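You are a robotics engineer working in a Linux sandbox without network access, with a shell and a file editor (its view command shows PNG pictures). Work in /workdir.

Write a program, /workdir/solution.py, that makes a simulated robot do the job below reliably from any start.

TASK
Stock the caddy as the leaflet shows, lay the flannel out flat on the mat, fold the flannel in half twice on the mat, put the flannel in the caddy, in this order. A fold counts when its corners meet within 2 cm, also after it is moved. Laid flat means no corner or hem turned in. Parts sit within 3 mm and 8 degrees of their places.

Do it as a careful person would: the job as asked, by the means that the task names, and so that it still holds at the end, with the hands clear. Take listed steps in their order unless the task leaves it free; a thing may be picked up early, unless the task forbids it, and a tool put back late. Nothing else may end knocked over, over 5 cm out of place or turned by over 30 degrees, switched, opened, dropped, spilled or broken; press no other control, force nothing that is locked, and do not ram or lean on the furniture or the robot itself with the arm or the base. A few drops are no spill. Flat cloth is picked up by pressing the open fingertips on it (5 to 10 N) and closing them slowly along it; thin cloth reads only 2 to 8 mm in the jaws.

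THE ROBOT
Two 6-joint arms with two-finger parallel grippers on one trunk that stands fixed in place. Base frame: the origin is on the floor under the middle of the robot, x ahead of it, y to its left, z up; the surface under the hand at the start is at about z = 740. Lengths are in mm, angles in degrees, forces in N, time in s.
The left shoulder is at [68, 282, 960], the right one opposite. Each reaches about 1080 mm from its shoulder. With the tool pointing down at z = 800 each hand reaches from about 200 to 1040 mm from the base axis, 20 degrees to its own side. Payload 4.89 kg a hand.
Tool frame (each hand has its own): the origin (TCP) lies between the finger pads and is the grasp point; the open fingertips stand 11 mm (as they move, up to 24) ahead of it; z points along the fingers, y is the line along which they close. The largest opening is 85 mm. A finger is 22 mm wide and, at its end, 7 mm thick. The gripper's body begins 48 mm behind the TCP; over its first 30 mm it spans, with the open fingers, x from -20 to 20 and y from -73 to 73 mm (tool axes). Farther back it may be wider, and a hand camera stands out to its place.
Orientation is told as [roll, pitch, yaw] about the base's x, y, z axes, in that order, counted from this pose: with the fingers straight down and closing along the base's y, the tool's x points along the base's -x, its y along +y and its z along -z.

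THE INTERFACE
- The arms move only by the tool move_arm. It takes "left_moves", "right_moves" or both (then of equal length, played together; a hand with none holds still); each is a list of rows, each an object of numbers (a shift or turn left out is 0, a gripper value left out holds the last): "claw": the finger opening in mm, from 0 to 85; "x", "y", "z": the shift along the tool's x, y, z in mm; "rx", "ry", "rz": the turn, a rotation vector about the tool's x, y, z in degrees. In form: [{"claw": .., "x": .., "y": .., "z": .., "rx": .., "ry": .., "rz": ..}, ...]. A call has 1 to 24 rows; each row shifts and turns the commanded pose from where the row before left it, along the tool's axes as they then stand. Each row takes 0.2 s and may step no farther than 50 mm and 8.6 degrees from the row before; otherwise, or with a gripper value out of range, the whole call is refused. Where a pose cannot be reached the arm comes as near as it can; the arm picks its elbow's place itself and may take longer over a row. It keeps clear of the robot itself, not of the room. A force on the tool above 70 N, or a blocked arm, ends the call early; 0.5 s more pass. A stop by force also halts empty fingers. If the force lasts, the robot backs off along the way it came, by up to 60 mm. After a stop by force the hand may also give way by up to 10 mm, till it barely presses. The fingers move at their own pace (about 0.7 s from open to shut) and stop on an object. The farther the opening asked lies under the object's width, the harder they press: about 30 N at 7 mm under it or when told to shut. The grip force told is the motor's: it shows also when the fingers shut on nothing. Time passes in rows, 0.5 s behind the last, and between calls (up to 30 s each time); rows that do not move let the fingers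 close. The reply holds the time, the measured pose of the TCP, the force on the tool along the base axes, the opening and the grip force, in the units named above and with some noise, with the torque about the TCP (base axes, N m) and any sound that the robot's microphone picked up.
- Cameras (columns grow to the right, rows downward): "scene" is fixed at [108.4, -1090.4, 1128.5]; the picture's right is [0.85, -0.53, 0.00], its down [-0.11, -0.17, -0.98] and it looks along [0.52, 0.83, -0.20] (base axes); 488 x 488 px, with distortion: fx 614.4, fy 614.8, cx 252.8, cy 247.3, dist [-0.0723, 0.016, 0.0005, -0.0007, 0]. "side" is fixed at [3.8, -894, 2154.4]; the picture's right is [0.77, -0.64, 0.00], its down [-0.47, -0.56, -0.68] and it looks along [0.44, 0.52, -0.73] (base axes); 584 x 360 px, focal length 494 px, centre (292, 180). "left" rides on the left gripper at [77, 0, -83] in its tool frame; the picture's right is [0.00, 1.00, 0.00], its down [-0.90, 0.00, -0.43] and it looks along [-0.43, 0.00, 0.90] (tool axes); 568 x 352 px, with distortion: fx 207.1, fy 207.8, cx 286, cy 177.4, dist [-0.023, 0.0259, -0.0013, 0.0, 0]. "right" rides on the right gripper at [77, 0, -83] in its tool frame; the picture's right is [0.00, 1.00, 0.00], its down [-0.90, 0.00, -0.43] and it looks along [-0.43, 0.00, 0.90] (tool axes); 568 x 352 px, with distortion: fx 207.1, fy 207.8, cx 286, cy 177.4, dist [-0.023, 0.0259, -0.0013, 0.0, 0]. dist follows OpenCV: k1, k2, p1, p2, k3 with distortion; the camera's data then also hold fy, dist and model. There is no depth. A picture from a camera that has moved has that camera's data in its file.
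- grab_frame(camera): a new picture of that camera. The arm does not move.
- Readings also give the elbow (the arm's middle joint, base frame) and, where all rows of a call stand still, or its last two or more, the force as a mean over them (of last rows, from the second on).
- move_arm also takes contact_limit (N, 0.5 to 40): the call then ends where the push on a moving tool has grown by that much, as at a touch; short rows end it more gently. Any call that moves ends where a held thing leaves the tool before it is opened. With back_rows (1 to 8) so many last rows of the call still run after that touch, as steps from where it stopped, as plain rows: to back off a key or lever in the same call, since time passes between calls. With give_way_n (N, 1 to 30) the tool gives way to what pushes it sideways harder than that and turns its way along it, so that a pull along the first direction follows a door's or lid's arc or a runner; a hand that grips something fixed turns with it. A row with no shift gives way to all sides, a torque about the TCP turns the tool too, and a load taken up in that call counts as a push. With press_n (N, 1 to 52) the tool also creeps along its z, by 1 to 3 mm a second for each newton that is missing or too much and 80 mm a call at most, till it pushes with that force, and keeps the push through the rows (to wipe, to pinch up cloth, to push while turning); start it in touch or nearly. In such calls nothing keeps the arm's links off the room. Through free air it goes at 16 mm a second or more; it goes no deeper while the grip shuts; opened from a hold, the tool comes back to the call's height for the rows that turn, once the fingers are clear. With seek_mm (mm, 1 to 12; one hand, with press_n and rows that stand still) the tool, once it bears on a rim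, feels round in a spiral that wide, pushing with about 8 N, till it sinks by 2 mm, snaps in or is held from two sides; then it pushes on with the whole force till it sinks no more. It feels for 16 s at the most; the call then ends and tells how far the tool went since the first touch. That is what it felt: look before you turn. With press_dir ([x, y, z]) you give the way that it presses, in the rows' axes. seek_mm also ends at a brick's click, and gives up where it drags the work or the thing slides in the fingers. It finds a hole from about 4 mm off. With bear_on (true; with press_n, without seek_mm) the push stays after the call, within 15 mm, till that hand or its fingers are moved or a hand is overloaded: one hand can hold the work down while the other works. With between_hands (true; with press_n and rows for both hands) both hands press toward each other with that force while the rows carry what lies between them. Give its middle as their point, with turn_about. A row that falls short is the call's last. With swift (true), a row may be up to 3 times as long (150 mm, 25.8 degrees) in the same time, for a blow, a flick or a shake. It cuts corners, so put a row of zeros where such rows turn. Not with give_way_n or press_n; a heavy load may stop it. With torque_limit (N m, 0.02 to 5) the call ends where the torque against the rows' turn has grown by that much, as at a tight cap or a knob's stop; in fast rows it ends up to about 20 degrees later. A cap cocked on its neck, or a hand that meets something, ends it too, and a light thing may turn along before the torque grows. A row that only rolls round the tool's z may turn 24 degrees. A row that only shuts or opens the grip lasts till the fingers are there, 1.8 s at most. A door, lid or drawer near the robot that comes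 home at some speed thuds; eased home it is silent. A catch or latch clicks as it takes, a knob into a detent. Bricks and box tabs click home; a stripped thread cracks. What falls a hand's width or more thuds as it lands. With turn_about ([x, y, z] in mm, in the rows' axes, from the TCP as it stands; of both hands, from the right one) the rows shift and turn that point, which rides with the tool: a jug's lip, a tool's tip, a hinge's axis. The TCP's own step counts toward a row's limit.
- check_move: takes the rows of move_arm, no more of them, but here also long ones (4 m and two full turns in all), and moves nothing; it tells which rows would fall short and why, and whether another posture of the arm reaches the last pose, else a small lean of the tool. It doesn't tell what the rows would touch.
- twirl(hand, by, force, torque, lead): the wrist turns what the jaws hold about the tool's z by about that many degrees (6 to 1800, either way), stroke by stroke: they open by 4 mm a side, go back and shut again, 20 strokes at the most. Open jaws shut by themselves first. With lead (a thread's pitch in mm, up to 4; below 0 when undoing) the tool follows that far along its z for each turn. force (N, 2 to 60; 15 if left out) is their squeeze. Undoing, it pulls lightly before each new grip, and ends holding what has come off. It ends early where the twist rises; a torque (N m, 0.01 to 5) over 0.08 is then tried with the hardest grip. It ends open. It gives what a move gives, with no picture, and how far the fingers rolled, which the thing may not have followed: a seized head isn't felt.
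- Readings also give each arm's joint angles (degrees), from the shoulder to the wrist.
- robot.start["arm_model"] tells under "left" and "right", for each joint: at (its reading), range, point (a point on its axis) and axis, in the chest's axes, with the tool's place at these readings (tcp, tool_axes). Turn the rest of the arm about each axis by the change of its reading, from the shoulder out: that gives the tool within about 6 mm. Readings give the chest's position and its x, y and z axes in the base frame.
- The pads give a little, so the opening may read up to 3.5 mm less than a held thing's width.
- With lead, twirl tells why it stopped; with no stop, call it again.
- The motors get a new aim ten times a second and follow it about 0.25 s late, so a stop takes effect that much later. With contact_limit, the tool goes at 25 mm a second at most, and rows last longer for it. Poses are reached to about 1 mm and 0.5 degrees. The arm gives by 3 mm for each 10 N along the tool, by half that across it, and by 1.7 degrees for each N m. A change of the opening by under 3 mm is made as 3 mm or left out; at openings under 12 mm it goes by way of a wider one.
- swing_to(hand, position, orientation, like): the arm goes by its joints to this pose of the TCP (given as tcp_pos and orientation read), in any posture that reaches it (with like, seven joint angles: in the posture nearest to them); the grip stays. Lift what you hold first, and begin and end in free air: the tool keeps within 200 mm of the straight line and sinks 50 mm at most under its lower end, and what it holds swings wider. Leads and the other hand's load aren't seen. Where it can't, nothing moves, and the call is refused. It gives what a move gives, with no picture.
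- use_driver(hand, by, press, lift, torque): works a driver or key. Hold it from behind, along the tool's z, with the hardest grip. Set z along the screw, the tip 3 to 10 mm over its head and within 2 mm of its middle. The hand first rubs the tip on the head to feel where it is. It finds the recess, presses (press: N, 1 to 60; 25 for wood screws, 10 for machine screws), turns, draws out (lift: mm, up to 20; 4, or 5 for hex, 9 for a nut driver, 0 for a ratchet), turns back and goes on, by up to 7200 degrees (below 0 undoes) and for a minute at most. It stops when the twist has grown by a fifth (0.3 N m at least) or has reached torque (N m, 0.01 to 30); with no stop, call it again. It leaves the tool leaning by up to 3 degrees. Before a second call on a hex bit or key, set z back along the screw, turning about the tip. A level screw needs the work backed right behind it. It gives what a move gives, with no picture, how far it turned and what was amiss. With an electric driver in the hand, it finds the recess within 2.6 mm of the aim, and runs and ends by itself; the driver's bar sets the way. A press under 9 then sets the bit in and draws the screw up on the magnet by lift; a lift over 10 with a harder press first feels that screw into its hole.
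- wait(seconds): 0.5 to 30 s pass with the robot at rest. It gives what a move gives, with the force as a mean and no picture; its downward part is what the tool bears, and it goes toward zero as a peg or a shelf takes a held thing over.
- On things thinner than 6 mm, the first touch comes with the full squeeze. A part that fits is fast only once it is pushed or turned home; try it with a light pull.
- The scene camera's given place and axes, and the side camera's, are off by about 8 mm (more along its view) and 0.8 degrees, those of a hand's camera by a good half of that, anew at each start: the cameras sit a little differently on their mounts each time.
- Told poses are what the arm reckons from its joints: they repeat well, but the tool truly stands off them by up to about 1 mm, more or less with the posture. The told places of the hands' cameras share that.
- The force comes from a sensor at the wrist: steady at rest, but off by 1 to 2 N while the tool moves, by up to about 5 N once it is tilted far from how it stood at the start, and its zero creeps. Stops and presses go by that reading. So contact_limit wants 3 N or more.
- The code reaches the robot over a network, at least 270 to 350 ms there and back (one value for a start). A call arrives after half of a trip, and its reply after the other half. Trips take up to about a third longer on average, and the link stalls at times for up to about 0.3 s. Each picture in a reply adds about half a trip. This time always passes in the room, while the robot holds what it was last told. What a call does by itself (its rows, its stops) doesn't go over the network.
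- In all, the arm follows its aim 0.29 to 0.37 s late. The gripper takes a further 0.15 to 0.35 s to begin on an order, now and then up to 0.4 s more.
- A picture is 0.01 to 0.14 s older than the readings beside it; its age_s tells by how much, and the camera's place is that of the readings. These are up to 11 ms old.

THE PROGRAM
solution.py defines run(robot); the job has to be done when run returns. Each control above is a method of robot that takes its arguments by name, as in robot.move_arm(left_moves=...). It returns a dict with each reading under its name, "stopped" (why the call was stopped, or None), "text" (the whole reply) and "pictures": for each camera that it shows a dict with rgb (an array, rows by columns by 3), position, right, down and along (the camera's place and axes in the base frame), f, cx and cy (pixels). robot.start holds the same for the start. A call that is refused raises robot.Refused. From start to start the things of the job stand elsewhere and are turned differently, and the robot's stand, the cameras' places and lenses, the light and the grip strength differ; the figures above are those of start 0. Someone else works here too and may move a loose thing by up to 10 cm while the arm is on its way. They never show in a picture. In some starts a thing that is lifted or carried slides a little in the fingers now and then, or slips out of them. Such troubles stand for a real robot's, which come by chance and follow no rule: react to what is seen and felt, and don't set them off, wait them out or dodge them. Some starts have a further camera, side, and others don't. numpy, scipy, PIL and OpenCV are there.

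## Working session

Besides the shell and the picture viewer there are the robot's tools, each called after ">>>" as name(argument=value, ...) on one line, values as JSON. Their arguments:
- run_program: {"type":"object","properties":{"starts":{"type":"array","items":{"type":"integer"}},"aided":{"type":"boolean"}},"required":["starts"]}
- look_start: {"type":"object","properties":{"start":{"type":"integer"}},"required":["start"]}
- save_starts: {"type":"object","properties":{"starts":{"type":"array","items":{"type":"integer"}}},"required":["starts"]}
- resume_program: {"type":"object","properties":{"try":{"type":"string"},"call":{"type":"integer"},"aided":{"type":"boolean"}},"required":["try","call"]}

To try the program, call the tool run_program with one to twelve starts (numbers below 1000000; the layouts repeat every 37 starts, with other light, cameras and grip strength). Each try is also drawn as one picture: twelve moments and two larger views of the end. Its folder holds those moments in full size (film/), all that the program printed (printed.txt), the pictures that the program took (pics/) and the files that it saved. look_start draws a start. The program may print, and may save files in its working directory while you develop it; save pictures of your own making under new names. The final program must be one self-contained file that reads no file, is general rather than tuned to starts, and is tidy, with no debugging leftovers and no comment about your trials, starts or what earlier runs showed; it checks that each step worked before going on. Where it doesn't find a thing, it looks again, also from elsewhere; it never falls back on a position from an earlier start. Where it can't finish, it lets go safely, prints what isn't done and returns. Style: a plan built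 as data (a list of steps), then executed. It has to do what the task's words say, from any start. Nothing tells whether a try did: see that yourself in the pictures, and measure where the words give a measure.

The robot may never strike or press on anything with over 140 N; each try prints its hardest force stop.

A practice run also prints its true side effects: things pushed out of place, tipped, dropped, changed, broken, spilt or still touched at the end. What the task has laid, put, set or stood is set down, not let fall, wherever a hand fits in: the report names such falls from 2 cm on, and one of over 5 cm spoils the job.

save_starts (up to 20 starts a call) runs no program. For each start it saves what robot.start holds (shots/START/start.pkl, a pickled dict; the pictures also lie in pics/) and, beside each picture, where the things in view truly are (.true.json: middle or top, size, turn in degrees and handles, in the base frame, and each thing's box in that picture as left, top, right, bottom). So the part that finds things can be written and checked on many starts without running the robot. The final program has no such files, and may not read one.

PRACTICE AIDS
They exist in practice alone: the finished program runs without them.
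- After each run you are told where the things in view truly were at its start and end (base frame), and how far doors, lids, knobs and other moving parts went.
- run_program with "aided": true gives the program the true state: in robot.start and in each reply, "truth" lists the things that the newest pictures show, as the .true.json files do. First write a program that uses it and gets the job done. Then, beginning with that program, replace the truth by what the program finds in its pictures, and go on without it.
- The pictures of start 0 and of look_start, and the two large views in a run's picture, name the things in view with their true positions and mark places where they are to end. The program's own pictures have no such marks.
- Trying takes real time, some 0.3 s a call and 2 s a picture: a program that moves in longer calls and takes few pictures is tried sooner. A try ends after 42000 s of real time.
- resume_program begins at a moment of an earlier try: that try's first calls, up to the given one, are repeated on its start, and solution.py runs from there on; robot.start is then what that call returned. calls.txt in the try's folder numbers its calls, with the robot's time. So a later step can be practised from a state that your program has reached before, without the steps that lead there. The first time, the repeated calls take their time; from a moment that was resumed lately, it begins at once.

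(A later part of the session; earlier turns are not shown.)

```bash
cd /workdir; cat src/f_fold.py
```

```text
# ---------------------------------------------------------------- handling the flannel

FINGERTIPS = tip_ahead(0.0)
PINCH_FORCE, WIPE_FORCE, IRON_FORCE, WIPE_OPENING, STIFFNESS = 5.0, 5.5, 8.0, 14.0, 0.75
SHUTTING = np.array([1, 1, 1, 0.6, 0.3, 0, 0])
UPRIGHT = np.zeros((2, 2))
CLEAR = pose((600, -120, 950), 20)
MIDDLE = np.array(MAT_SIZE) / 2
BRINK, OVERHANG, CREASE_OVERHANG, MARGIN = -25.5, 22.0, 25.0, 36.0
APPROACH = ((50, 130, 25), (12, 75, 44), (0, 45, 50), (0, 0, 50))
SCOOP = ((15, -13, 85), (15, -13, 52), (11.5, -9.5, 40), (7.5, -6.5, 28), (4, -3, 16), (0, 0, 0))
SCOOP_CREASE = ((15, -12, 85), (20, -4, 64), (15, 2, 52), (11.5, 4, 40), (7.5, 2, 28), (4, 0, 16), (0, -1.5, 0))


class Pinch(NamedTuple):
    """A way to take the flannel: how far from its edge, with which opening, and how far the fingers lean toward the cloth."""
    bite: float
    opening: float
    lean: float = 0.0

    def deeper(self, by):
        return Pinch(self.bite + by, self.opening + by, self.lean)


CORNER_PINCH = Pinch(14.0, 40.0)


class Hands:
    """What the hands do with cloth. Points are given in the mat's frame, which lies at its near right corner."""

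    def __init__(self, rig, bench):
        self.rig, self.bench = rig, bench
        self.reversed = dict.fromkeys(HANDS, 0.0)
        self.grips = {}
        self.corners = None

    @property
    def mat(self):
        return level_frame(self.bench.mat, MAT_TOP) @ frame(at_height(-MIDDLE, 0))

    def reaching(self, hand, point, yaw, ahead=0.0, lean=(0.0, 0.0), toward=None):
        return leant_to_reach(hand, carried(self.mat, point), yaw + self.bench.mat[2], ahead, lean, toward)

    def fingertips(self, hand):
        q = self.rig.aim[hand]
        return carried(np.linalg.inv(self.mat), q[:3] + FINGERTIPS * tool_axes(q)[:, 2])

    def span(self):
        return norm(self.fingertips("left") - self.fingertips("right"))

    def along(self):
        return bearing(self.fingertips("left") - self.fingertips("right"))

    def holds(self, hand):
        return 0.45 < self.rig.opening(hand) < 20

    def go(self, paths, **options):
        """Move the hands, and make sure that they get there."""
        stopped = self.rig.move(paths, **options)
        if stopped:
            log("SHORT", stopped)  #D
            raise Mishap

    def carry(self, paths, **options):
        """Move the hands, and make sure that they still hold the flannel."""
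        self.go(paths, **options)
        if not all(map(self.holds, paths)):
            log("LOST")  #D
            raise Mishap

    def outline(self, hand, spot, half):
        return outline_in(self.rig.look(hand), self.mat, spot, half)

    def overview(self, hands=HANDS):
        """The flannel's outline, seen from high above the mat; of the hands only these move."""
        goals = {"left": self.reaching("left", (140, 180, 360), 0.0), "right": CLEAR}
        self.go({hand: [at_least(self.rig.aim[hand], 880), goals[hand]] for hand in hands}, claw={"left": 85})
        log("OVERVIEW")  #D
        return self.outline("left", MIDDLE, 460)

    def over(self, hand, tip, pinch, yaw, rise):
        """The pose in which the open fingertips stand so far above the cloth, in front of the tip."""
        point = at_height(tip.inside(pinch.bite), 4 + rise)
        toward = tip.inward + 180 * (heading(tip.inward) @ (carried(self.mat, point) - shoulder(hand))[:2] < 0)
        q = self.reaching(hand, point, yaw + wrap(tip.inward - yaw, 180), tip_ahead(pinch.opening), pinch.lean * heading(tip.inward), toward)
        return shifted(q, PAD_WIDTH / 2 * np.sin(np.radians(norm(q[3:5]))) * UP)

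    def has_room(self, hand, tip, yaw):
        """Whether the hand can pinch this tip without touching the caddy or what stands in it."""
        q = self.over(hand, tip, CORNER_PINCH, yaw, 0)
        points = carried(frame(q[:3], tool_axes(q)), hand_points(CORNER_PINCH.opening, 10))
        return all(np.maximum(block.gap(points), points[:, 2] - block.top).min() > 5 for block in self.bench.caddy_blocks() + self.bench.part_blocks(None))

    def take(self, holds):
        """Look closely at each hand's tip and pinch it up; a hold is a tip, a pinch and about the hand's yaw."""
        rig = self.rig

        def lookout(hand, tip, pinch, yaw, rise=75.0):
            return self.over(hand, tip, pinch._replace(lean=pinch.lean * (hand == "right")), yaw, rise)

        self.go({hand: [at_least(rig.aim[hand], 880), lookout(hand, *hold, 130), lookout(hand, *hold)] for hand, hold in holds.items()},
                claw={hand: pinch.opening for hand, (_, pinch, _) in holds.items()})
        tips = {hand: tip.refound(self.outline(hand, tip.point, 90)) for hand, (tip, _, _) in holds.items()}
        for hand, (_, pinch, yaw) in holds.items():
            tip = tips[hand]
            while not self.pinch_up(hand, tip, pinch, yaw):
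                pinch = pinch.deeper(4.0)
                if pinch.bite > CORNER_PINCH.bite + 8:
                    raise Mishap
                self.go({hand: [lookout(hand, tip, pinch, yaw)]}, claw={hand: pinch.opening})
                tip = tip.refound(self.outline(hand, tip.point, 90))

    def pinch_up(self, hand, tip, pinch, yaw):
        """Press the open fingertips on the cloth at this tip and close them slowly; tells whether they hold it."""
        rig = self.rig
        if not self.has_room(hand, tip, yaw):
            raise Mishap
        log("PINCH", hand, tip.point, tip.inward, norm(self.over(hand, tip, pinch, yaw, 0)[3:5]))  #D
        self.go({hand: [self.over(hand, tip, pinch, yaw, rise) for rise in (45, 15, 0)]})
        rig.grip({hand: pinch.opening * SHUTTING}, press_n=PINCH_FORCE, press_dir=downward(rig.aim[hand]))
        rig.move({hand: [shifted(rig.aim[hand], 4 * UP)]})
        log("HOLDS", hand, rig.opening(hand))  #D
        self.reversed[hand] = 180.0 * (abs(wrap(tip.inward - rig.aim[hand][5])) > 90)
        return self.holds(hand)

    def press_on(self, spots):
        """Press each hand's fingertips on the cloth at its spot [x, y, yaw]."""
        self.go({hand: [self.reaching(hand, at_height(spot, rise), spot[2], FINGERTIPS) for rise in (107, 27, 6)] for hand, spot in spots.items()},
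                claw=dict.fromkeys(spots, WIPE_OPENING))
        self.rig.grip(dict.fromkeys(spots, [WIPE_OPENING] * 4), press_n=WIPE_FORCE)

    def slide(self, ways):
        """Drag the cloth along under the pressing fingertips, and lift them off it."""
        self.go({hand: [shifted(self.rig.aim[hand], self.mat[:3, :2] @ way)] * 2 for hand, way in ways.items()}, step=8, press_n=WIPE_FORCE)
        self.go({hand: [shifted(self.rig.aim[hand], 18 * UP)] * 3 for hand in ways}, claw=dict.fromkeys(ways, 32))

    def iron(self, hand, tip, level=0.0, turned=0.0):
        """Press the crease out of a corner with the shut fingertips.

        A corner that is turned under by so much is unrolled inward and drawn back; below zero, it is turned over and unrolled outward."""
        rig, depth = self.rig, 10 + abs(turned)

        def at(inward, rise):
            return self.reaching(hand, at_height(tip.inside(depth + inward), level + rise), wrap(tip.inward, 180), FINGERTIPS)

        above, below = (-6, 6) if turned > 0 else (10, 0)
        self.go({hand: [at_least(rig.aim[hand], 850), at(above, 80), at(above, 32)]}, claw={hand: 0})
        self.go({hand: [at(below, 7)]}, step=12)
        rig.grip({hand: [0] * 4}, press_n=IRON_FORCE, press_dir=downward(rig.aim[hand]))
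        if turned:
            start, inward = rig.aim[hand], self.mat[:3, :2] @ heading(tip.inward)
            ways = (2 * turned + 8, -4) if turned > 0 else (2 * turned,)
            self.go({hand: [shifted(start, way * inward) for way in ways]}, step=8, press_n=WIPE_FORCE, press_dir=downward(start))
        self.go({hand: [shifted(rig.aim[hand], 50 * UP)]}, step=25)

    def let_go(self, hands):
        """Press the pinched corners on the ground and open the fingers on them, which draws the pinch out again."""
        rig = self.rig
        rig.grip({hand: [0, 0, 0, 0, 18, 18, 32, 32, 42, 42, 50] for hand in hands}, press_n=4.0, press_dir=downward(rig.aim[hands[0]]))
        rig.move({hand: [shifted(rig.aim[hand], 70 * UP)] for hand in hands}, step=35)

    def park(self, hand):
        """Open the hand and take it aside; the left arm gives way where the arms would meet."""
        rig = self.rig
        rig.grip({hand: [50]})
        for _ in range(3):
            if not rig.move({hand: [at_least(rig.aim[hand], 900), PARKED[hand]]}):
                return
            rig.move({"left": [shifted(rig.aim["left"], (0, 60, 30))]})

    def put_down(self):
        """Bring the flannel down on the mat, if a hand still holds it, and open the hands."""
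        rig = self.rig
        hand = next(filter(self.holds, HANDS), None)
        for other in HANDS[::-1]:
            if other != hand:
                self.park(other)
        if hand:
            rig.move({hand: [at_least(rig.aim[hand], 950)] + [self.held(hand, station, 45) for station in ((190, 190, 420), (90, 90, 25))]})
            rig.grip({hand: [50]})

    def fetch(self, outline):
        """Bring the flannel back to the middle of the mat, from the caddy or from the table's edge."""
        tips = [Tip(point, 90.0) for point in (outline[::15] + outline.mean(axis=0)) / 2 if point[0] > 10]
        tip = next((tip for tip in sorted(tips, key=lambda tip: norm(tip.point - MIDDLE)) if self.has_room("left", tip, 0.0)), None)
        if tip is None:
            raise Failed("the flannel lies where no hand can pinch it")
        log("FETCH", tip)  #D
        self.park("right")
        self.go({"left": [self.over("left", tip, CORNER_PINCH, 0.0, 150)]}, claw={"left": CORNER_PINCH.opening})
        self.pinch_up("left", tip, CORNER_PINCH, 0.0)
        self.put_down()

    def held(self, hand, point, inward, lean=(0.0, 0.0)):
        """The pose in which the hand holds its tip at this point, with the cloth toward inward."""
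        return self.reaching(hand, point, wrap(inward - self.reversed[hand]), FINGERTIPS, lean)

    def holding(self, point, along, span, leans=UPRIGHT):
        """The poses in which the hands hold a line that runs from this point."""
        end = point + at_height(span * heading(along), 0)
        return {"left": self.held("left", end, along + 180, leans[0]), "right": self.held("right", point, along, leans[1])}

    def follow(self, stations, **options):
        self.carry(paths_of(stations), **options)

    def stretch(self, poses, span, most, pull=3.0):
        """Widen the span until the cloth between the hands is taut; poses(span) tells where the hands are."""
        rig, pulls = self.rig, []
        for span in np.arange(span, max(span + 1, most), 7.0):
            self.follow([poses(span)] * 3)
            pulls.append((rig.force("right") - rig.force("left"))[:2] @ heading(self.along()) / 2)
            if pulls[-1] - min(pulls) > 0.7 * pull:
                break
        log("STRETCH", span, np.round(np.array(pulls) - min(pulls), 1).tolist())  #D
        return span - max(pulls[-1] - min(pulls) - pull, 0) / STIFFNESS

    def hem_at(self, place, ahead, rise, pitch, wider=0.0):
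        """The poses in which the fingertips hold a hem, with its middle so far ahead of this place [x, y, yaw].

        At a pitch of 0 the fingers point down, at 90 ahead; they are pitched otherwise where an arm needs that to reach."""
        for extra in sorted(range(-20, 21, 2), key=abs) + [0]:
            hem = self.mat @ level_frame(place) @ frame((ahead, 0, rise), turn_matrix("y", -pitch - extra))
            poses = {hand: pose_of(hem @ frame((0, SIDE[hand] * wider / 2, 0)) @ grip) for hand, grip in self.grips.items()}
            if all(Posture(hand, q).spare > 4 for hand, q in poses.items()):
                break
        return poses

    def hem_path(self, place, stations):
        return paths_of([self.hem_at(place, *station) for station in stations])

    def near_ends(self, ends):
        """Where the near hem, which lies about between this right and left end, truly has its ends.

        It is seen at a slant, so that what droops over the table's edge counts with its length."""
        x, y = ends.mean(axis=0)
        goals = {"left": self.reaching("left", (max(x, BRINK - OVERHANG) - 57, y, 127), 0.0, lean=(12.0, 0.0)), "right": CLEAR}
        self.go({hand: [at_least(self.rig.aim[hand], 850), goals[hand]] for hand in HANDS}, claw={"left": 85})
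        ends = ends_of(self.outline("left", (x, y), 230)) + (2, 0)
        log("ENDS", *ends)  #D
        return ends

    def overhang(self, ends):
        """Drag the near hem until it stands out over the table's edge; returns its right and left end."""
        hands = HANDS[::-1]
        for behind, inset in ((52, 32), (56, 32), (64, 45), (48, 58)):
            misses, slack = BRINK - OVERHANG - ends[:, 0], np.clip(CLOTH - norm(ends[1] - ends[0]), 0, 16)
            if np.abs(misses).max() < 6:
                break
            spots = {hand: (max(end[0] + behind, 12), end[1] - SIDE[hand] * inset, -45 * SIDE[hand]) for hand, end in zip(hands, ends)}
            self.press_on(spots)
            self.slide({hand: (max(miss + 4 * (miss > 4), -8 - spots[hand][0]), SIDE[hand] * slack / 2) for hand, miss in zip(hands, misses)})
            ends = self.near_ends(ends + np.outer(misses, (1, 0)))
        return ends

    def choose_grips(self, span, ways):
        """Settle how the hands are to hold a hem, so far apart: how far each one's fingers point to the left, and its yaw."""
        self.grips = {}
        for hand, (toe, yaw) in zip(HANDS, ways):
            slant = PAD_WIDTH / 2 * np.sin(np.radians(toe))
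            tips = (0, SIDE[hand] * span / 2 + slant, abs(slant))
            self.grips[hand] = frame(tips, turn_matrix("x", toe) @ turn_matrix("z", yaw) @ TOOL_DOWN) @ frame(-FINGERTIPS * UP)
            self.reversed[hand] = -yaw

    def take_by_faces(self, ends, ways, layers=1):
        """Take the near hem by its faces, close to its right and left end, where it stands out over the table's edge.

        Returns the place of the grip, the hem's length, and how far the right and the left hand bite."""
        for inset in (20, 32, 24):
            ends = self.near_ends(ends)
            if layers == 1:
                ends = self.overhang(ends)
            place, width = np.array([BRINK - 1.5, ends[:, 1].mean(), 0.0]), norm(ends[1] - ends[0])
            self.choose_grips(width - 2 * inset, ways)
            self.go(self.hem_path(place, APPROACH), claw=dict.fromkeys(HANDS, 85))
            for ahead, rise, opening in SCOOP_CREASE if layers == 4 else SCOOP:
                self.go(self.hem_path(place, [(ahead, rise + 2 * (layers - 1), 50)]), claw=dict.fromkeys(HANDS, opening))
            self.rig.grip(dict.fromkeys(HANDS, [0, 0]))
            log("HOLDS faces", self.rig.opening("left"), self.rig.opening("right"), place[0] - ends[::-1, 0])  #D
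            for hand in HANDS: self.rig.look(hand)  #D
< truncated lines 282-284 >
...] - ends[:, 0]
            self.rig.grip(dict.fromkeys(HANDS, [85]))
            self.go(self.hem_path(place, APPROACH[-2::-1]))
        raise Mishap

    def release_hem(self, place, station, way, layers=1):
        """Open the fingers at this station and take them that way off the hem."""
        ahead, rise, pitch = station
        for hand in self.grips: self.rig.look(hand)  #D
        self.rig.grip(dict.fromkeys(HANDS, [12 + 3 * layers]))
        self.go(self.hem_path(place, [(ahead + way, rise, pitch), (ahead + way, rise + 40, pitch), (ahead, 125, np.clip(pitch, -15, 25))]), step=20)


def paths_of(stations):
    return {hand: [poses[hand] for poses in stations] for hand in stations[0]}


def leans_of(poses):
    return np.array([poses[hand][3:5] for hand in HANDS])


def line_between(right, left):
    """The place [x, y, yaw] midway between these points, facing so that they lie on its right and left."""
    return at_height((right + left) / 2, bearing(left - right) - 90)


# ---------------------------------------------------------------- spreading the flannel

FLING = ((106, 317), (-19, 307), (86, 307), (206, 287), (236, 307), (216, 267), (216, 137), (161, 47), (76, 28), (34, 16))


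class Spreader(Hands):
    """Lays the flannel out flat."""

    def draw_out(self, tip):
        """Lift the flannel by this tip and draw it across the mat; returns the tip that trails behind."""
        def on_diagonal(ahead, rise):
            return self.held("left", (ahead, ahead + 12, rise), 225)

        self.take({"left": (tip, CORNER_PINCH, 0.0)})
        path = [shifted(self.rig.aim["left"], 150 * UP), on_diagonal(80, 435)] + [on_diagonal(30, 435)] * 4
        self.carry({"left": path + [on_diagonal(65, 385), on_diagonal(232, 170), on_diagonal(327, 25)]}, step=38)
        self.go({"right": [self.reaching("right", (40, 60, 200), 45.0)]}, claw={"right": 50})
        log("TAILPIC")  #D
        outline = self.outline("right", (100, 120), 190)
        return tip_at(outline, extreme(outline, 225))

    def take_diagonal(self, tip):
        """Get the flannel by two opposite corners."""
        for least in (390, 385, 375, 365, 340):
            tip = self.draw_out(tip)
            length = norm(tip.point - self.fingertips("left")[:2])
            log("TAIL", tip.point, tip.inward, length)  #D
            if length > least and tip.point[0] > max(-35, tip.point[1] - 135) and self.has_room("right", tip, 45.0):
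                return self.take({"right": (tip, CORNER_PINCH, 45.0)})
            self.rig.grip({"left": [50]})
            self.go({"left": [shifted(self.rig.aim["left"], 80 * UP)], "right": [CLEAR]})
        raise Mishap

    def open_up(self, outline):
        """Get the heaped flannel by two neighbouring corners: lay it as a triangle, and change the left hand over to the apex."""
        tips = [tip_at(outline, extreme(outline, angle)) for angle in (233, 180, 135, 45)]
        tips = [tip for tip in tips if tip.point.min() > -20 and self.has_room("left", tip, 0.0)]
        if not tips:
            self.fetch(outline)
            raise Mishap
        self.take_diagonal(tips[0])
        span = self.span() - 10
        leans = leans_of(self.holding((260, 30, 290), 90, span + 20))

        def poses(span, ahead=260.0, rise=290.0):
            return self.holding((ahead, 30, rise), 90, span, min(1.0, rise / 250) * leans)

        self.follow([poses(span, 90, 150), poses(span)], step=35)
        span = self.stretch(poses, span, min(span + 70, 430), 1.5)
        log("LAY triangle", span)  #D
        self.follow([poses(span, 260, 255), poses(span, 150, 130), poses(span, 50, 40), poses(span, 15, 12)], step=35)
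        self.let_go(["left"])
        outline = self.overview(["left"])
        apex = tip_at(outline, extreme(outline, 0))
        way = 70 * heading(bearing(apex.point - self.fingertips("right")[:2]) - 96)
        self.press_on({"left": at_height(apex.inside(34), 0.0)})
        self.slide({"left": way})
        outline = self.overview(["left"])
        self.take({"left": (tip_at(outline, extreme(outline, -15)), CORNER_PINCH, 0.0)})
        log("SPAN", self.span())  #D
        if not 170 < self.span() < 320:
            raise Mishap

    def take_near_hem(self, corners):
        along = bearing(corners[3] - corners[0])
        self.take({"right": (Tip(corners[0], along - 45), CORNER_PINCH, 45.0), "left": (Tip(corners[3], along - 135), CORNER_PINCH, -45.0)})

    def draw_over_edge(self):
        """Hang the held hem before the table and draw the flannel up over the edge, which smooths out its other end."""
        span, turn = self.span() - 10, 90 - self.along()

        def poses(span, ahead=-50.0, rise=335.0, share=0.0):
            lean = np.array([[8.0, 0.0], [30.0, 22.0]]) * min(1.0, rise / 150)
            return self.holding((ahead, MARGIN + 12, rise), 90 - share * turn, span, lean)

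        self.follow([poses(span, 35, 150, 1.0), poses(span, 35, 300, 0.7), poses(span, 10, 335, 0.35), poses(span)], step=35)
        span = self.stretch(poses, span, 310)
        log("LAY edge", span)  #D
        self.follow([poses(span, *station) for station in ((-80, 335), (-80, 170), (200, 200), (235, 150), (235, 20))], step=30)
        self.rig.grip(dict.fromkeys(HANDS, [30]))
        self.go({hand: [shifted(self.rig.aim[hand], (-10, -10, 70))] for hand in HANDS})

    def fling(self, ends):
        """Lift the near hem, pull it taut, fling the flannel out over the mat and draw it back."""
        self.take_by_faces(ends, ((15.0, -90.0), (40.0, -90.0)))
        place = np.array([0.0, MARGIN + CLOTH / 2, 0.0])

        def poses(wider, ahead=136.0, rise=317.0):
            return self.hem_at(place, ahead, rise, 40.0, wider)

        self.follow([poses(-3, 26, 147), poses(-3)], step=35)
        wider = self.stretch(poses, -3, 30, 1.5)
        log("LAY fling", wider)  #D
        self.follow([poses(wider, 186)] * 4)
        self.follow([poses(wider, *station) for station in FLING], step=149, turn=25, swift=True)
        self.release_hem(place, (*FLING[-1], 40.0), -28.0)

    def lies_flat(self, outline, play):
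        """Iron the corners of a flannel that lies square; tells whether it then lies flat within this play, and its outline."""
        creased = np.ones(4, bool)
        for way, least in ((1, 6.0), (1, 8.0), (-1, 8.0), (0, play)):
            self.corners = square_of(outline)
            sides, strays = sides_of(self.corners), misfit(outline, self.corners)
            log("FLAT?", coverage(outline), sides, strays[:, 5:-4].max(), strays[:, 0])  #D
            square, turned = sides.min() > CLOTH - 6 and sides.max() < CLOTH + 16 and strays[:, 5:-4].max() < play, strays[:, 0] > least
            if not (square and way and (creased | turned).any()):
                return square and not turned.any(), outline
            self.park("right")
            for k in np.flatnonzero(creased | turned):
                log("IRON", k, way * turned[k] * strays[k, 0])  #D
                self.iron("left", Tip(self.corners[k], bearing(self.corners.mean(axis=0) - self.corners[k])), 0.0, way * turned[k] * strays[k, 0])
            creased, outline = turned, self.overview()

    def spread(self):
        """Open the flannel, smooth it and fling it out, whichever its outline calls for, until it lies flat."""
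        flings, flung = 0, False
        self.put_down()
        for _ in range(18):
            try:
                outline = self.overview()
                if coverage(outline) > 0.9:
                    flat, outline = self.lies_flat(outline, 9.7 if flings < 3 else 13.0)
                    if flat:
                        return
                if self.rig.reading["t"] > LIMIT: raise Failed("LIMIT")  #D
                corners = corners_of(outline)
                hem, bow = sides_of(corners)[3], misfit(outline, corners)[3].max()
                log("HEM", hem, coverage(outline), bow)  #D
                opened = 265 < hem < 335 and coverage(outline) > 0.4
                pinchable = opened and self.has_room("right", Tip(corners[0], 45.0), 45.0)
                flung = opened and hem > 285 and bow < 14 and corners[0, 1] > -12 and not (flung and pinchable)
                if flung:
                    self.fling(ends_of(outline))
                    flings += 1
                    continue
                if pinchable:
                    self.take_near_hem(corners)
                else:
                    self.open_up(outline)
                self.draw_over_edge()
            except Mishap:
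                where()  #D
                flung = False
                self.put_down()
        raise Failed("the flannel would not lie flat")


# ---------------------------------------------------------------- folding the flannel

LAY_HALF = ((63, 318, 0),) * 4 + ((63, 297, 0), (42, 279, -3), (-33, 258, -10), (-141, 224, -22), (-191, 190, -30), (-198, 155, -30))
DRAW_HALF = ((-135, 130, 30), (-165, 180, 20), (-191, 190, 10), (-198, 155, 10))
LAY_PACKET = ((66, 194, 15), (90, 184, 15), (90, 184, 15), (90, 148, 15), (70, 125, 15), (20, 93, 18), (-34, 51, 22), (-60, 19, 22))


class Folder(Spreader):
    """Folds the flannel and puts it away."""

    def lower_hem(self, place, width):
        """Bring the held hem over the one that lies about at this place; returns that one's right and left end, and whether they lie out."""
        self.carry(self.hem_path(place, [(-61, 64, -20)]), step=25)
        tips = {hand: Tip(placed((0, SIDE[hand] * width / 2), place), place[2] - SIDE[hand] * 135) for hand in HANDS[::-1]}
        outlines = {hand: self.outline(hand, tip.point, 110) for hand, tip in tips.items()}
        ends = np.array([tip.squared(outlines[hand]) for hand, tip in tips.items()])
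        log("LOWER", *ends, [norm(outlines[hand] - end).min().round(1) for hand, end in zip(tips, ends)])  #D
        return ends, all(norm(outlines[hand] - end).min() < 13 for hand, end in zip(tips, ends))

    def lay_on(self, ends, bites, layers):
        """Lay the held hem on the one that has these ends."""
        goal = line_between(*ends - np.outer(bites, heading(line_between(*ends)[2]))) - (0, LAYER * (layers - 1), 0)
        stations = (-35, 36, -25), (0, 13 + 3 * layers, -27)
        self.carry(self.hem_path(goal, stations), step=15)
        self.release_hem(goal, stations[-1], 20, layers)

    def check_folds(self, outline, length, width):
        """Make sure that the flannel lies as a neat oblong of this size."""
        self.corners = square_of(outline)
        misses, strays = sides_of(self.corners) - (length, width, length, width), misfit(outline, self.corners)
        log("FOLDED", sides_of(self.corners), strays.max(axis=1), self.corners.round().tolist())  #D
        if misses.min() < -12 or misses.max() > 18 or strays.max() > 16:
            raise Mishap

    def draw_near(self):
        """Drag the flat flannel by its near corners to the table's edge, so that they do not turn under; returns where they are."""
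        ends = dict(zip(HANDS[::-1], self.corners[[0, 3]]))
        self.press_on({hand: (max(x + 16, 4), y - SIDE[hand] * 16, -45 * SIDE[hand]) for hand, (x, y) in ends.items()})
        self.slide({hand: (-10 - max(x + 16, 4), SIDE[hand]) for hand, (x, _) in ends.items()})
        return np.array([(BRINK, y) for _, y in ends.values()])

    def fold_once(self):
        """Lift the flannel by its near hem, turn it a quarter, and lay it double, with one end over the table's edge."""
        start, width, bites = self.take_by_faces(self.draw_near(), ((26.0, 90.0), (35.0, 90.0)))
        top, place = np.array([70.0, start[1], 0.0]), np.array([BRINK - OVERHANG + 7 + width / 2, 55.0, -90.0])
        self.follow([self.hem_at(start, 55, 157, 40), self.hem_at(top, 0, 318, 20)]
                    + [self.hem_at(top + share * (place - top), 60 * share, 318, 20 * (1 - share)) for share in (0.25, 0.5, 0.75, 1.0)], step=30)
        for play in (6, 6, 9, 12):
            self.carry(self.hem_path(place, LAY_HALF), step=25)
            ends, whole = self.lower_hem(place, width)
            miss = BRINK - OVERHANG - ends[0, 0]
            if whole and abs(miss) < play:
                self.lay_on(ends, bites, 1)
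                return self.check_folds(self.overview(), CLOTH, CLOTH / 2)
            self.carry(self.hem_path(place, [(-28, 183, -10)]))
            place[0] += 0.85 * miss
        raise Mishap

    def fold_again(self):
        """Draw the doubled flannel back by its near end and lay that on the far end, so that the crease stands out over the table's edge."""
        start, width, bites = self.take_by_faces(self.corners[[0, 3]], ((-22.0, 90.0), (30.0, 90.0)), 2)
        hem = np.array([BRINK - CREASE_OVERHANG + CLOTH / 2, start[1], 0.0])
        place = hem.copy()
        for _ in range(4):
            self.carry(self.hem_path(place, DRAW_HALF), step=25)
            ends, _ = self.lower_hem(hem, width)
            miss = ends[:, 0].mean() - hem[0]
            if miss < 6:
                self.lay_on(ends, bites, 2)
                self.check_folds(self.overview(), CLOTH / 2, CLOTH / 2)
                self.iron("left", Tip(self.corners[1], 135.0), 2 * LAYER)
                self.rig.look("left")  #D
                return
            place[0] -= miss
        raise Mishap

    def stow(self):
        """Take the folded flannel by its crease, draw it wholly on to the mat to settle it, and lay it in the caddy's tray."""
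        start = self.take_by_faces(self.corners[[0, 3]], ((0.0, -90.0), (35.0, -90.0)), 4)[0]
        rest, tray = np.array([110.0, start[1], 0.0]), self.bench.in_caddy(TRAY_MIDDLE)
        tray = at_height(carried(np.linalg.inv(self.mat), at_height(tray, MAT_TOP)), tray[2] - self.bench.mat[2])
        self.carry(self.hem_path(start, ((40, 100, 40), (80, 160, 25))), step=25)
        self.carry(self.hem_path(rest, LAY_PACKET + LAY_PACKET[-1:] * 10), step=20)
        for hand in HANDS: self.rig.look(hand)  #D
        self.carry(self.hem_path(rest, ((-30, 100, 20), (10, 194, 15))), step=25)
        self.rig.look("scene")  #D
        self.carry(self.hem_path(tray, LAY_PACKET), step=20)
        self.release_hem(tray, LAY_PACKET[-1], -4, 4)
        self.check_tray(tray)
        self.iron("right", Tip(placed(self.corners[1], tray), 135.0), TRAY_FLOOR - MAT_TOP + 2 * LAYER)
        self.check_tray(tray)

    def check_tray(self, tray):
        """Make sure that the flannel lies as a neat square within the walls of the tray."""
        goals = {"left": PARKED["left"], "right": self.reaching("right", at_height(tray[:2] + (40, 0), 200), 0.0)}
        self.go({hand: [at_least(self.rig.aim[hand], 880), goals[hand]] for hand in HANDS}, claw={"right": 85})
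        log("STOWED")  #D
        outline = outline_in(self.rig.look("right"), self.mat @ level_frame(tray, 10.0), (0, 0), 160, 1)
        self.check_folds(outline, CLOTH / 2, CLOTH / 2)
        if np.abs(outline).max() > 112:
            raise Mishap
```

```bash
cd /workdir; cat src/g_plan.py; sed -n 280,286p src/f_fold.py; ls runs | tail -14; cat dev/ls.py
```

```text
# ---------------------------------------------------------------- the job

ROUNDS = 4


class Step(NamedTuple):
    """What a step is for, the action that does and checks it, and the step to go back to if it goes wrong."""
    text: str
    action: Callable
    back_to: str = ""


def plan_for(stocker, folder):
    spread = "lay the flannel out flat"
    return [Step("find the mat, the caddy and the parts", stocker.survey),
            *[Step(f"seat {name}", partial(stocker.try_to_stock, index)) for index, name in enumerate(SEAT_NAMES)],
            Step("seat the parts that had to wait", stocker.stock_the_rest),
            Step(spread, folder.spread),
            Step("fold the flannel in half", folder.fold_once, spread),
            Step("fold the flannel in half again", folder.fold_again, spread),
            Step("see where the caddy stands", stocker.revisit),
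            Step("put the flannel in the caddy", folder.stow, spread),
            Step("take the hands clear", partial(let_go_safely, stocker.rig))]


def let_go_safely(rig):
    """Set down whatever a hand still holds, open the hands and take them out of the way."""
    for hand in HANDS:
        if rig.reading[hand + "_grasp_force"] > 5 and rig.opening(hand) > 0.45:
            rig.move({hand: [shifted(rig.aim[hand], (TABLE + 20 - rig.aim[hand][2]) * UP)]}, contact_limit=5.0)
            rig.grip({hand: [min(rig.opening(hand) + 12, 85)]})
    rig.move({hand: [at_least(rig.aim[hand], 930), PARKED[hand]] for hand in HANDS})


def run(robot):
    rig, bench = Rig(robot), Bench()
    folder = Folder(rig, bench)
    plan = plan_for(Stocker(rig, bench), folder)
    texts, index, rounds = [step.text for step in plan], 0, 1
    try:
        while index < len(plan):
            try:
                log("STEP", texts[index], rig.reading["t"])  #D
                plan[index].action()
                index += 1
            except Mishap:
                where()  #D
                rig.look("scene")  #D
                rounds += 1
                if rounds > ROUNDS or not plan[index].back_to:
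                    folder.put_down()
                    raise Failed("it went wrong at every try") from None
                index = texts.index(plan[index].back_to)
    except (Failed, robot.Refused) as error:
        print(f"Stopped: {error}. Not done: {'; '.join(texts[index:-1])}.")
        log("FAILED", error)  #D
        let_go_safely(rig)
    finally:  #D
        pickle.dump(_PICS, open("pics.pkl", "wb"))  #D
            log("HOLDS faces", self.rig.opening("left"), self.rig.opening("right"), place[0] - ends[::-1, 0])  #D
            for hand in HANDS: self.rig.look(hand)  #D
            if all(1.0 < self.rig.opening(hand) < 8 + 4 * layers for hand in HANDS):
                self.carry(self.hem_path(place, [(10, 40, 50)]))
                return place, width, place[0] - ends[:, 0]
            self.rig.grip(dict.fromkeys(HANDS, [85]))
            self.go(self.hem_path(place, APPROACH[-2::-1]))
051_start8
051_start9
052_start1
052_start10
052_start11
052_start14
052_start19
052_start2
052_start24
052_start25
052_start3
052_start4
052_start6
052_start7
# spreading story: one line per decision, with the true corners at that overview
import sys,re,numpy as np
for run in sys.argv[1:]:
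    L=open(f'/workdir/runs/{run}/log.txt').read().split('\n'); cal=[l for l in L if l.startswith('calibration')][-1]; mat=np.array(eval(cal[cal.index('['):]))[12:14]-[188,198]
    print('==',run); on=False; acts=[]; t=0; c=None
    def flush():
        if acts: print('        ',' '.join(acts)); acts.clear()
    for l in L:
        if l.startswith('   t '): t=float(l.split()[1]); continue
        if l.startswith('STEP lay'): on=True
        if not on: continue
        if l.startswith('   pic') and '[[' in l:
            c=np.array(eval(l[l.index('[['):l.index(']]')+2]),float)-[*mat,742]; op=l.split()[-1]; pic=l.split()[1]; continue
        w=l.split(' ')[0]
        if w in('HEM','FLAT?','FOLDED'):
            if w=='HEM' and last=='FLAT?': last=w; continue
            flush(); d=c[[((c-c.mean(0))[:,:2]@v).argmax() for v in ([-1,-1],[1,-1],[1,1],[-1,1])]] if float(op)>0.6 else c
            print('%4d p%-3s'%(t,pic),' '.join('%4d,%4d,%3d|'%tuple(x) for x in d),op,re.sub(r' +',' ',re.sub(r'\[\[.*','',l))[:75])
        elif w=='LAY': acts.append(l.split()[1])
        elif w=='HOLDS': acts.append('h'+re.sub(r' +',',',re.sub(r'\[.*','',l[6:]).strip()).replace('faces,','F').replace('left,','L').replace('right,','R'))
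        elif w=='MISHAP': acts.append('!'+'<'.join(x.split(':')[0] for x in l[7:].split(' < ')[1:]))
        elif w in('LOST','IRON','SHORT','FETCH'): acts.append(w)
        elif w=='TAIL': acts.append('T%d'%float(l.split()[-1]))
        elif w=='STEP': acts.append('['+l[5:9]+']')
        if w: last=w
    flush()
```

```bash
cd /workdir; cat src/a_core.py
```

```text
"""Stock the polishing caddy, then spread the flannel, fold it twice and put it in the caddy.

Lengths are in mm, angles in degrees, places in the base frame. A hand's pose is the vector
[x, y, z, lean_x, lean_y, yaw]: the tool is turned by yaw about the vertical and then leant, so
that the fingers point toward (lean_x, lean_y) by as many degrees as that vector is long.
"""
import itertools
from contextlib import suppress
from functools import cached_property, lru_cache, partial
from typing import Callable, NamedTuple
import pickle, time  #D

import cv2
import numpy as np
from scipy import ndimage, optimize, spatial
from scipy.spatial.transform import Rotation

HANDS = ("left", "right")
UP = np.array([0.0, 0.0, 1.0])
TOOL_DOWN = np.diag([-1.0, 1.0, -1.0])
PAD_WIDTH = 22.0
_LOG = open("log.txt", "w")  #D
_PICS = []  #D
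np.set_printoptions(precision=1, suppress=True, linewidth=200)  #D
def log(*a):  #D
    print(*[round(float(x), 2) if isinstance(x, (float, np.floating)) else x for x in a], file=_LOG); _LOG.flush()  #D


def where():  #D
    import traceback, sys  #D
    log("MISHAP", " < ".join(f"{f.name}:{f.lineno}" for f in traceback.extract_tb(sys.exc_info()[2])))  #D
LIMIT = 1000  #D


class Mishap(Exception):
    """A thing is not where it was thought to be; a new look and a new try may help."""


class Failed(Exception):
    """A step could not be done."""


# ---------------------------------------------------------------- geometry

def heading(angle):
    return np.array([np.cos(np.radians(angle)), np.sin(np.radians(angle))])


def bearing(vector):
    return float(np.degrees(np.arctan2(vector[1], vector[0])))


def wrap(angle, period=360.0):
    return (angle + period / 2) % period - period / 2


def norm(vector):
    return np.linalg.norm(vector, axis=-1)


def unit(vector):
    return np.asarray(vector, float) / max(norm(vector), 1e-9)


def across(vector):
    """The plane vector turned a quarter turn to the left."""
    return np.array([-vector[1], vector[0]])


def at_height(point, z):
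    return np.array([point[0], point[1], z], float)


def pose(point, yaw=0.0, lean=(0.0, 0.0)):
    return np.array([*point[:3], *lean, yaw], float)


def shifted(q, offset):
    return q + np.array([*offset, 0.0, 0.0, 0.0])


def at_least(q, z):
    return shifted(q, max(0.0, z - q[2]) * UP)


def lean_matrix(lean):
    return Rotation.from_rotvec([lean[1], -lean[0], 0.0], degrees=True).as_matrix()


def tool_axes(q):
    return lean_matrix(q[3:5]) @ turn_matrix("z", q[5]) @ TOOL_DOWN


def downward(q):
    """The downward direction in the tool's axes."""
    return (-tool_axes(q)[2]).tolist()


def turn_matrix(axis, angle):
    return Rotation.from_euler(axis, angle, degrees=True).as_matrix()


def frame(point, axes=np.eye(3)):
    return np.block([[axes, np.array(point, float)[:, None]], [np.zeros((1, 3)), np.ones((1, 1))]])


def level_frame(place, z=0.0):
    """The frame at a place [x, y, yaw] of the table."""
    return frame(at_height(place, z), turn_matrix("z", place[2]))


def carried(matrix, points):
    return np.asarray(points, float) @ matrix[:3, :3].T + matrix[:3, 3]


def pose_of(tool):
    """The pose of a hand whose tool has this frame."""
    lean = unit(tool[:2, 2]) * np.degrees(np.arccos(np.clip(-tool[2, 2], -1, 1)))
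    return pose(tool[:3, 3], bearing((lean_matrix(lean).T @ tool[:3, :3] @ TOOL_DOWN)[:, 0]), lean)


def tip_ahead(opening):
    """How far the fingertips stand ahead of the TCP; the linkage swings them forward as they shut."""
    return np.sqrt(57.15 ** 2 - (opening / 2 - 5.1) ** 2) - 32.8


# ---------------------------------------------------------------- the arms

SIDE = {"left": 1.0, "right": -1.0}
UPPER_ARM, FOREARM, WRIST_SIDE, WRIST_AHEAD, WRIST_TO_TCP = 425.0, 392.0, 134.0, 100.0, 242.0


def shoulder(hand):
    return np.array([60.0, 420.0 * SIDE[hand], 960.0])


class Posture:
    """Where the joints of an arm lie for a pose of its hand."""

    def __init__(self, hand, q):
        axes, base, side = tool_axes(q), shoulder(hand), SIDE[hand]
        self.wrist = q[:3] - WRIST_TO_TCP * axes[:, 2]
        flat = (self.wrist - base)[:2]
        self.azimuth = bearing(flat) + side * np.degrees(np.arcsin(min(1.0, WRIST_SIDE / norm(flat))))
        ahead, normal = at_height(heading(self.azimuth), 0), at_height(heading(self.azimuth + 90), 0)
        link = np.cross(axes[:, 2], normal)
        self.regular = norm(link)
        link = unit(link)
        self.inner_wrist = self.wrist - WRIST_AHEAD * link
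        self.forearm_end = self.inner_wrist + side * WRIST_SIDE * normal
        out, rise = (self.forearm_end - base) @ ahead, self.forearm_end[2] - base[2]
        span = np.hypot(out, rise)
        self.spare = min(UPPER_ARM + FOREARM - span, span - 200.0)
        cosine = (UPPER_ARM ** 2 + span ** 2 - FOREARM ** 2) / (2 * UPPER_ARM * span)
        lift = np.arctan2(rise, out) + np.arccos(np.clip(cosine, -1, 1))
        self.elbow = base + UPPER_ARM * (np.cos(lift) * ahead + np.sin(lift) * UP)
        self.roll = np.degrees(np.arctan2(np.cross(-link, axes[:, 0]) @ axes[:, 2], -link @ axes[:, 0]))
        self.roll += 360 * np.round((self.azimuth - q[5] - self.roll) / 360)

    def underside(self):
        """Points under the wrist's joints."""
        disc = np.insert(45 * heading(np.arange(0, 360, 45)).T, 2, -62, axis=1)
        return np.vstack([joint + disc for joint in (self.wrist, self.inner_wrist, self.forearm_end)])

    def fine(self, spare=10.0):
        return self.spare >= spare and abs(self.roll) <= 170 and self.regular > 0.3


def leant_to_reach(hand, point, yaw, ahead=0.0, lean=(0.0, 0.0), toward=None):
    """The pose with this point so far ahead of the TCP, and with this lean.

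    Where the arm needs that, it leans farther: away from the shoulder, or else along the bearing toward."""
    way = heading(bearing(point - shoulder(hand)) if toward is None else toward)
    for extra in np.arange(0.0, 70.0 - norm(lean), 2.0):
        q = pose(point, yaw, lean + extra * way)
        q = shifted(q, -ahead * tool_axes(q)[:, 2])
        if Posture(hand, q).spare >= 10:
            break
    return q


# ---------------------------------------------------------------- pictures

class View:
    """A picture of a hand's camera, with the camera's frame and lens and with the frame and opening of the hand."""

    def __init__(self, data, hand, tool, opening):
        self.rgb, self.hand, self.tool, self.opening = data["rgb"].astype(np.float32), hand, tool, opening
        self.told = frame(data["position"], Rotation.from_matrix(np.column_stack([data["right"], data["down"], data["along"]])).as_matrix())
        self.lens = np.array([[data["f"], 0, data["cx"]], [0, data.get("fy", data["f"]), data["cy"]], [0, 0, 1]], float)
        self.dist = np.array(data.get("dist", np.zeros(5)), float)
        self.mount(np.zeros(6))

    @cached_property
    def tones(self):
        """For each pixel: log red over green, log blue over green, and log green."""
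        red, green, blue = np.moveaxis(np.log(cv2.GaussianBlur(self.rgb, (0, 0), 0.6) + 2), -1, 0)
        return np.stack([red - green, blue - green, green], -1)

    def mount(self, error):
        """Correct the told place by the shift and the turn with which the camera sits on its mount."""
        self.position = carried(self.told, error[:3])
        self.axes = self.told[:3, :3] @ Rotation.from_rotvec(error[3:], degrees=True).as_matrix()

    def shows(self, points):
        """Which of the points lie within the picture and not behind the fingers."""
        pixels = self.project(points)
        inside = (pixels > 4).all(-1) & (pixels < np.array(self.rgb.shape[1::-1]) - 5).all(-1)
        eye, ray = (self.position - self.tool[:3, 3]) @ self.tool[:3, :3], (np.asarray(points, float) - self.position) @ self.tool[:3, :3]
        _, y, z = np.moveaxis(eye + ray * (eye[0] - PAD_WIDTH / 2) / np.maximum(-ray[..., :1], 1e-6), -1, 0)
        behind = tip_ahead(self.opening) + 4 - z
        between = (np.abs(y) < 0.85 * self.opening / 2 - 3) & (z > -35)
        return inside & ((behind < 0) | between | (np.abs(y) > self.opening / 2 + 14 + behind))

    def project(self, points):
        """Pixels of the points; far outside the picture for those that the camera cannot see."""
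        local = (np.asarray(points, float) - self.position) @ self.axes
        depth = np.maximum(local[..., 2], 1e-3)
        x, y = local[..., 0] / depth, local[..., 1] / depth
        r2 = np.minimum(x * x + y * y, 4.0)
        k1, k2, p1, p2, k3 = self.dist
        gain = 1 + r2 * (k1 + r2 * (k2 + r2 * k3))
        u = x * gain + 2 * p1 * x * y + p2 * (r2 + 2 * x * x)
        v = y * gain + p1 * (r2 + 2 * y * y) + 2 * p2 * x * y
        pixels = np.stack([u, v], -1) * self.lens.diagonal()[:2] + self.lens[:2, 2]
        return np.where(r2[..., None] < 4.0, pixels, -1000.0)

    def rays(self, pixels):
        pixels = np.asarray(pixels, float)
        ideal = cv2.undistortPoints(pixels.reshape(-1, 1, 2), self.lens, self.dist).reshape(-1, 2)
        rays = np.column_stack([ideal, np.ones(len(ideal))]) @ self.axes.T
        return (rays / norm(rays)[:, None]).reshape(*pixels.shape[:-1], 3)

    def on_plane(self, pixels, point, normal=UP):
        rays = self.rays(pixels)
        return self.position + rays * (((point - self.position) @ normal) / (rays @ normal))[..., None]

    def sample(self, image, points, outside=0.0):
        """The image's values at the pixels where a two-dimensional array of points appears."""
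        pixels = self.project(points).astype(np.float32)
        return cv2.remap(image.astype(np.float32), pixels[..., 0], pixels[..., 1], cv2.INTER_LINEAR,
                         borderMode=cv2.BORDER_CONSTANT, borderValue=(outside,) * 3)

    def edge_strength(self, lines):
        """How fast the colour changes along these lines of pixels; changes of shade count less."""
        slope = slopes(self.rgb, lines)
        return norm(slope - 0.6 * slope.mean(axis=-1, keepdims=True))


def slopes(image, lines):
    return ndimage.gaussian_filter1d(cv2.remap(image, lines[..., 0], lines[..., 1], cv2.INTER_CUBIC), 1.5, axis=1, order=1, mode="nearest")


def triangulate(eyes, points):
    """The place where the lines from the eyes through the points meet, and the widest miss."""
    rejections = [np.eye(3) - np.outer(d, d) for d in (unit(point - eye) for eye, point in zip(eyes, points))]
    place = np.linalg.solve(sum(rejections), sum(r @ eye for r, eye in zip(rejections, eyes)))
    return place, max(norm(r @ (place - eye)) for r, eye in zip(rejections, eyes))


# ---------------------------------------------------------------- the robot

class Rig:
    """The robot, driven by poses in the base frame."""

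    def __init__(self, robot):
        self.robot = robot
        self.reading = robot.start
        self.aim = {hand: self.pose(hand) for hand in HANDS}
        self.mounts = {hand: np.zeros(6) for hand in HANDS}
        self.eyes = {}

    def tool(self, hand):
        axes = Rotation.from_euler("xyz", self.reading[hand + "_orientation"], degrees=True).as_matrix() @ TOOL_DOWN
        return frame(self.reading[hand + "_tcp_pos"], axes)

    def pose(self, hand, tool=None):
        q = pose_of(self.tool(hand) if tool is None else tool)
        roll = -SIDE[hand] * self.reading[hand + "_joint angles"][6]
        q[5] += 360 * np.round((Posture(hand, q).roll - roll) / 360)
        return q

    def opening(self, hand):
        return self.reading[hand + "_opening"]

    def force(self, hand):
        return np.array(self.reading[hand + "_ft_force"], float)

    def send(self, rows, **options):
        """One call of move_arm; returns why it was stopped, or None."""
        t0 = time.time()  #D
        self.reading = self.robot.move_arm(**{hand + "_moves": moves for hand, moves in rows.items()}, **options)
        log("   t", self.reading["t"], "w", round(time.time() - t0), "n", len(list(rows.values())[0]), options or "", (self.reading["stopped"] or "")[:150], *[f"{h[0].upper()} {self.pose(h)} F{self.force(h)} o{self.opening(h)} g{self.reading[h + '_grasp_force']}" for h in rows])  #D
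        return self.reading["stopped"]

    def move(self, paths, step=45.0, turn=8.4, claw=None, **options):
        """Lead the hands together through their lists of poses; returns why they were stopped, or None."""
        paths = {hand: np.vstack([self.aim[hand], path]) for hand, path in paths.items()}
        legs = np.array([np.diff(path, axis=0) for path in paths.values()])
        turn /= 1 + max(norm(path[:, 3:5]).max() for path in paths.values()) / 200
        counts = np.maximum(norm(legs[..., :3]) / step, norm(legs[..., 3:]) / turn).max(axis=0)
        counts = np.maximum(np.ceil(counts - 1e-6), 1).astype(int)
        marks = np.concatenate([[0]] + [leg + np.arange(1, n + 1) / n for leg, n in enumerate(counts)])
        poses = {hand: np.column_stack([np.interp(marks, np.arange(len(path)), column) for column in path.T]) for hand, path in paths.items()}
        for batch in np.array_split(np.arange(1, len(marks)), np.ceil((len(marks) - 1) / 24)):
            rows = {hand: [row_between(way[k - 1], way[k]) for k in batch] for hand, way in poses.items()}
            for hand in set(rows) & set(claw or ()):
                rows[hand][0]["claw"] = float(claw[hand])
            stopped = self.send(rows, **options)
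            misses = {hand: self.pose(hand) - way[batch[-1]] for hand, way in poses.items()}
            for hand, miss in misses.items():
                astray = stopped or norm(miss[:3]) > 5 or norm(miss[3:]) > 2
                if astray and not stopped: log("   ASTRAY", hand, miss, [l[:200] for l in self.reading["text"].split("\n") if ":" not in l[:25]][:1])  #D
                self.aim[hand] = poses[hand][batch[-1]] + (miss if astray or "press_n" in options else 0)
            if stopped or max(norm(miss[:3]) for miss in misses.values()) > 15:
                return stopped or "fell short"
        return None

    def grip(self, openings, **options):
        """Take the jaws through their lists of openings while the arms stand still."""
        stopped = self.send({hand: [{"claw": float(w)} for w in widths] for hand, widths in openings.items()}, **options)
        if stopped or options:
            self.aim.update({hand: self.pose(hand) for hand in openings})
        return stopped

    def look(self, camera):
        reply = self.robot.grab_frame(camera=camera)
        hand = camera if camera in HANDS else "left"
        view = View(reply["pictures"][camera], hand, self.tool(hand), self.opening(hand))
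        view.mount(self.mounts.get(camera, np.zeros(6)))
        if camera in self.eyes:
            view.tool = view.told @ np.linalg.inv(self.eyes[hand])
            self.aim[hand] = self.pose(hand, view.tool)
        view.index = len(_PICS); _PICS.append(dict(reply["pictures"][camera], rgb=cv2.imencode(".jpg", np.ascontiguousarray(reply["pictures"][camera]["rgb"][..., ::-1]), [cv2.IMWRITE_JPEG_QUALITY, 97, cv2.IMWRITE_JPEG_SAMPLING_FACTOR, cv2.IMWRITE_JPEG_SAMPLING_FACTOR_444])[1].tobytes(), cam=camera, mount=self.mounts.get(camera), tool=view.tool, truth=reply.get("truth"), reading={k: v for k, v in self.reading.items() if k.startswith(HANDS) or k == "t"}))  #D
        fl = [t for t in reply.get("truth") or [] if t["name"] == "flannel"]  #D
        log("   pic", view.index, camera, *([np.array(fl[0]["own_corners"]).astype(int).tolist(), fl[0]["top_z"], fl[0]["lies_open"]] if fl else []))  #D
        return view


def row_between(a, b):
    axes = tool_axes(a)
    turn = Rotation.from_matrix(axes.T @ tool_axes(b)).as_rotvec(degrees=True)
    return dict(zip(("x", "y", "z", "rx", "ry", "rz"), map(float, [*axes.T @ (b - a)[:3], *turn])))
```

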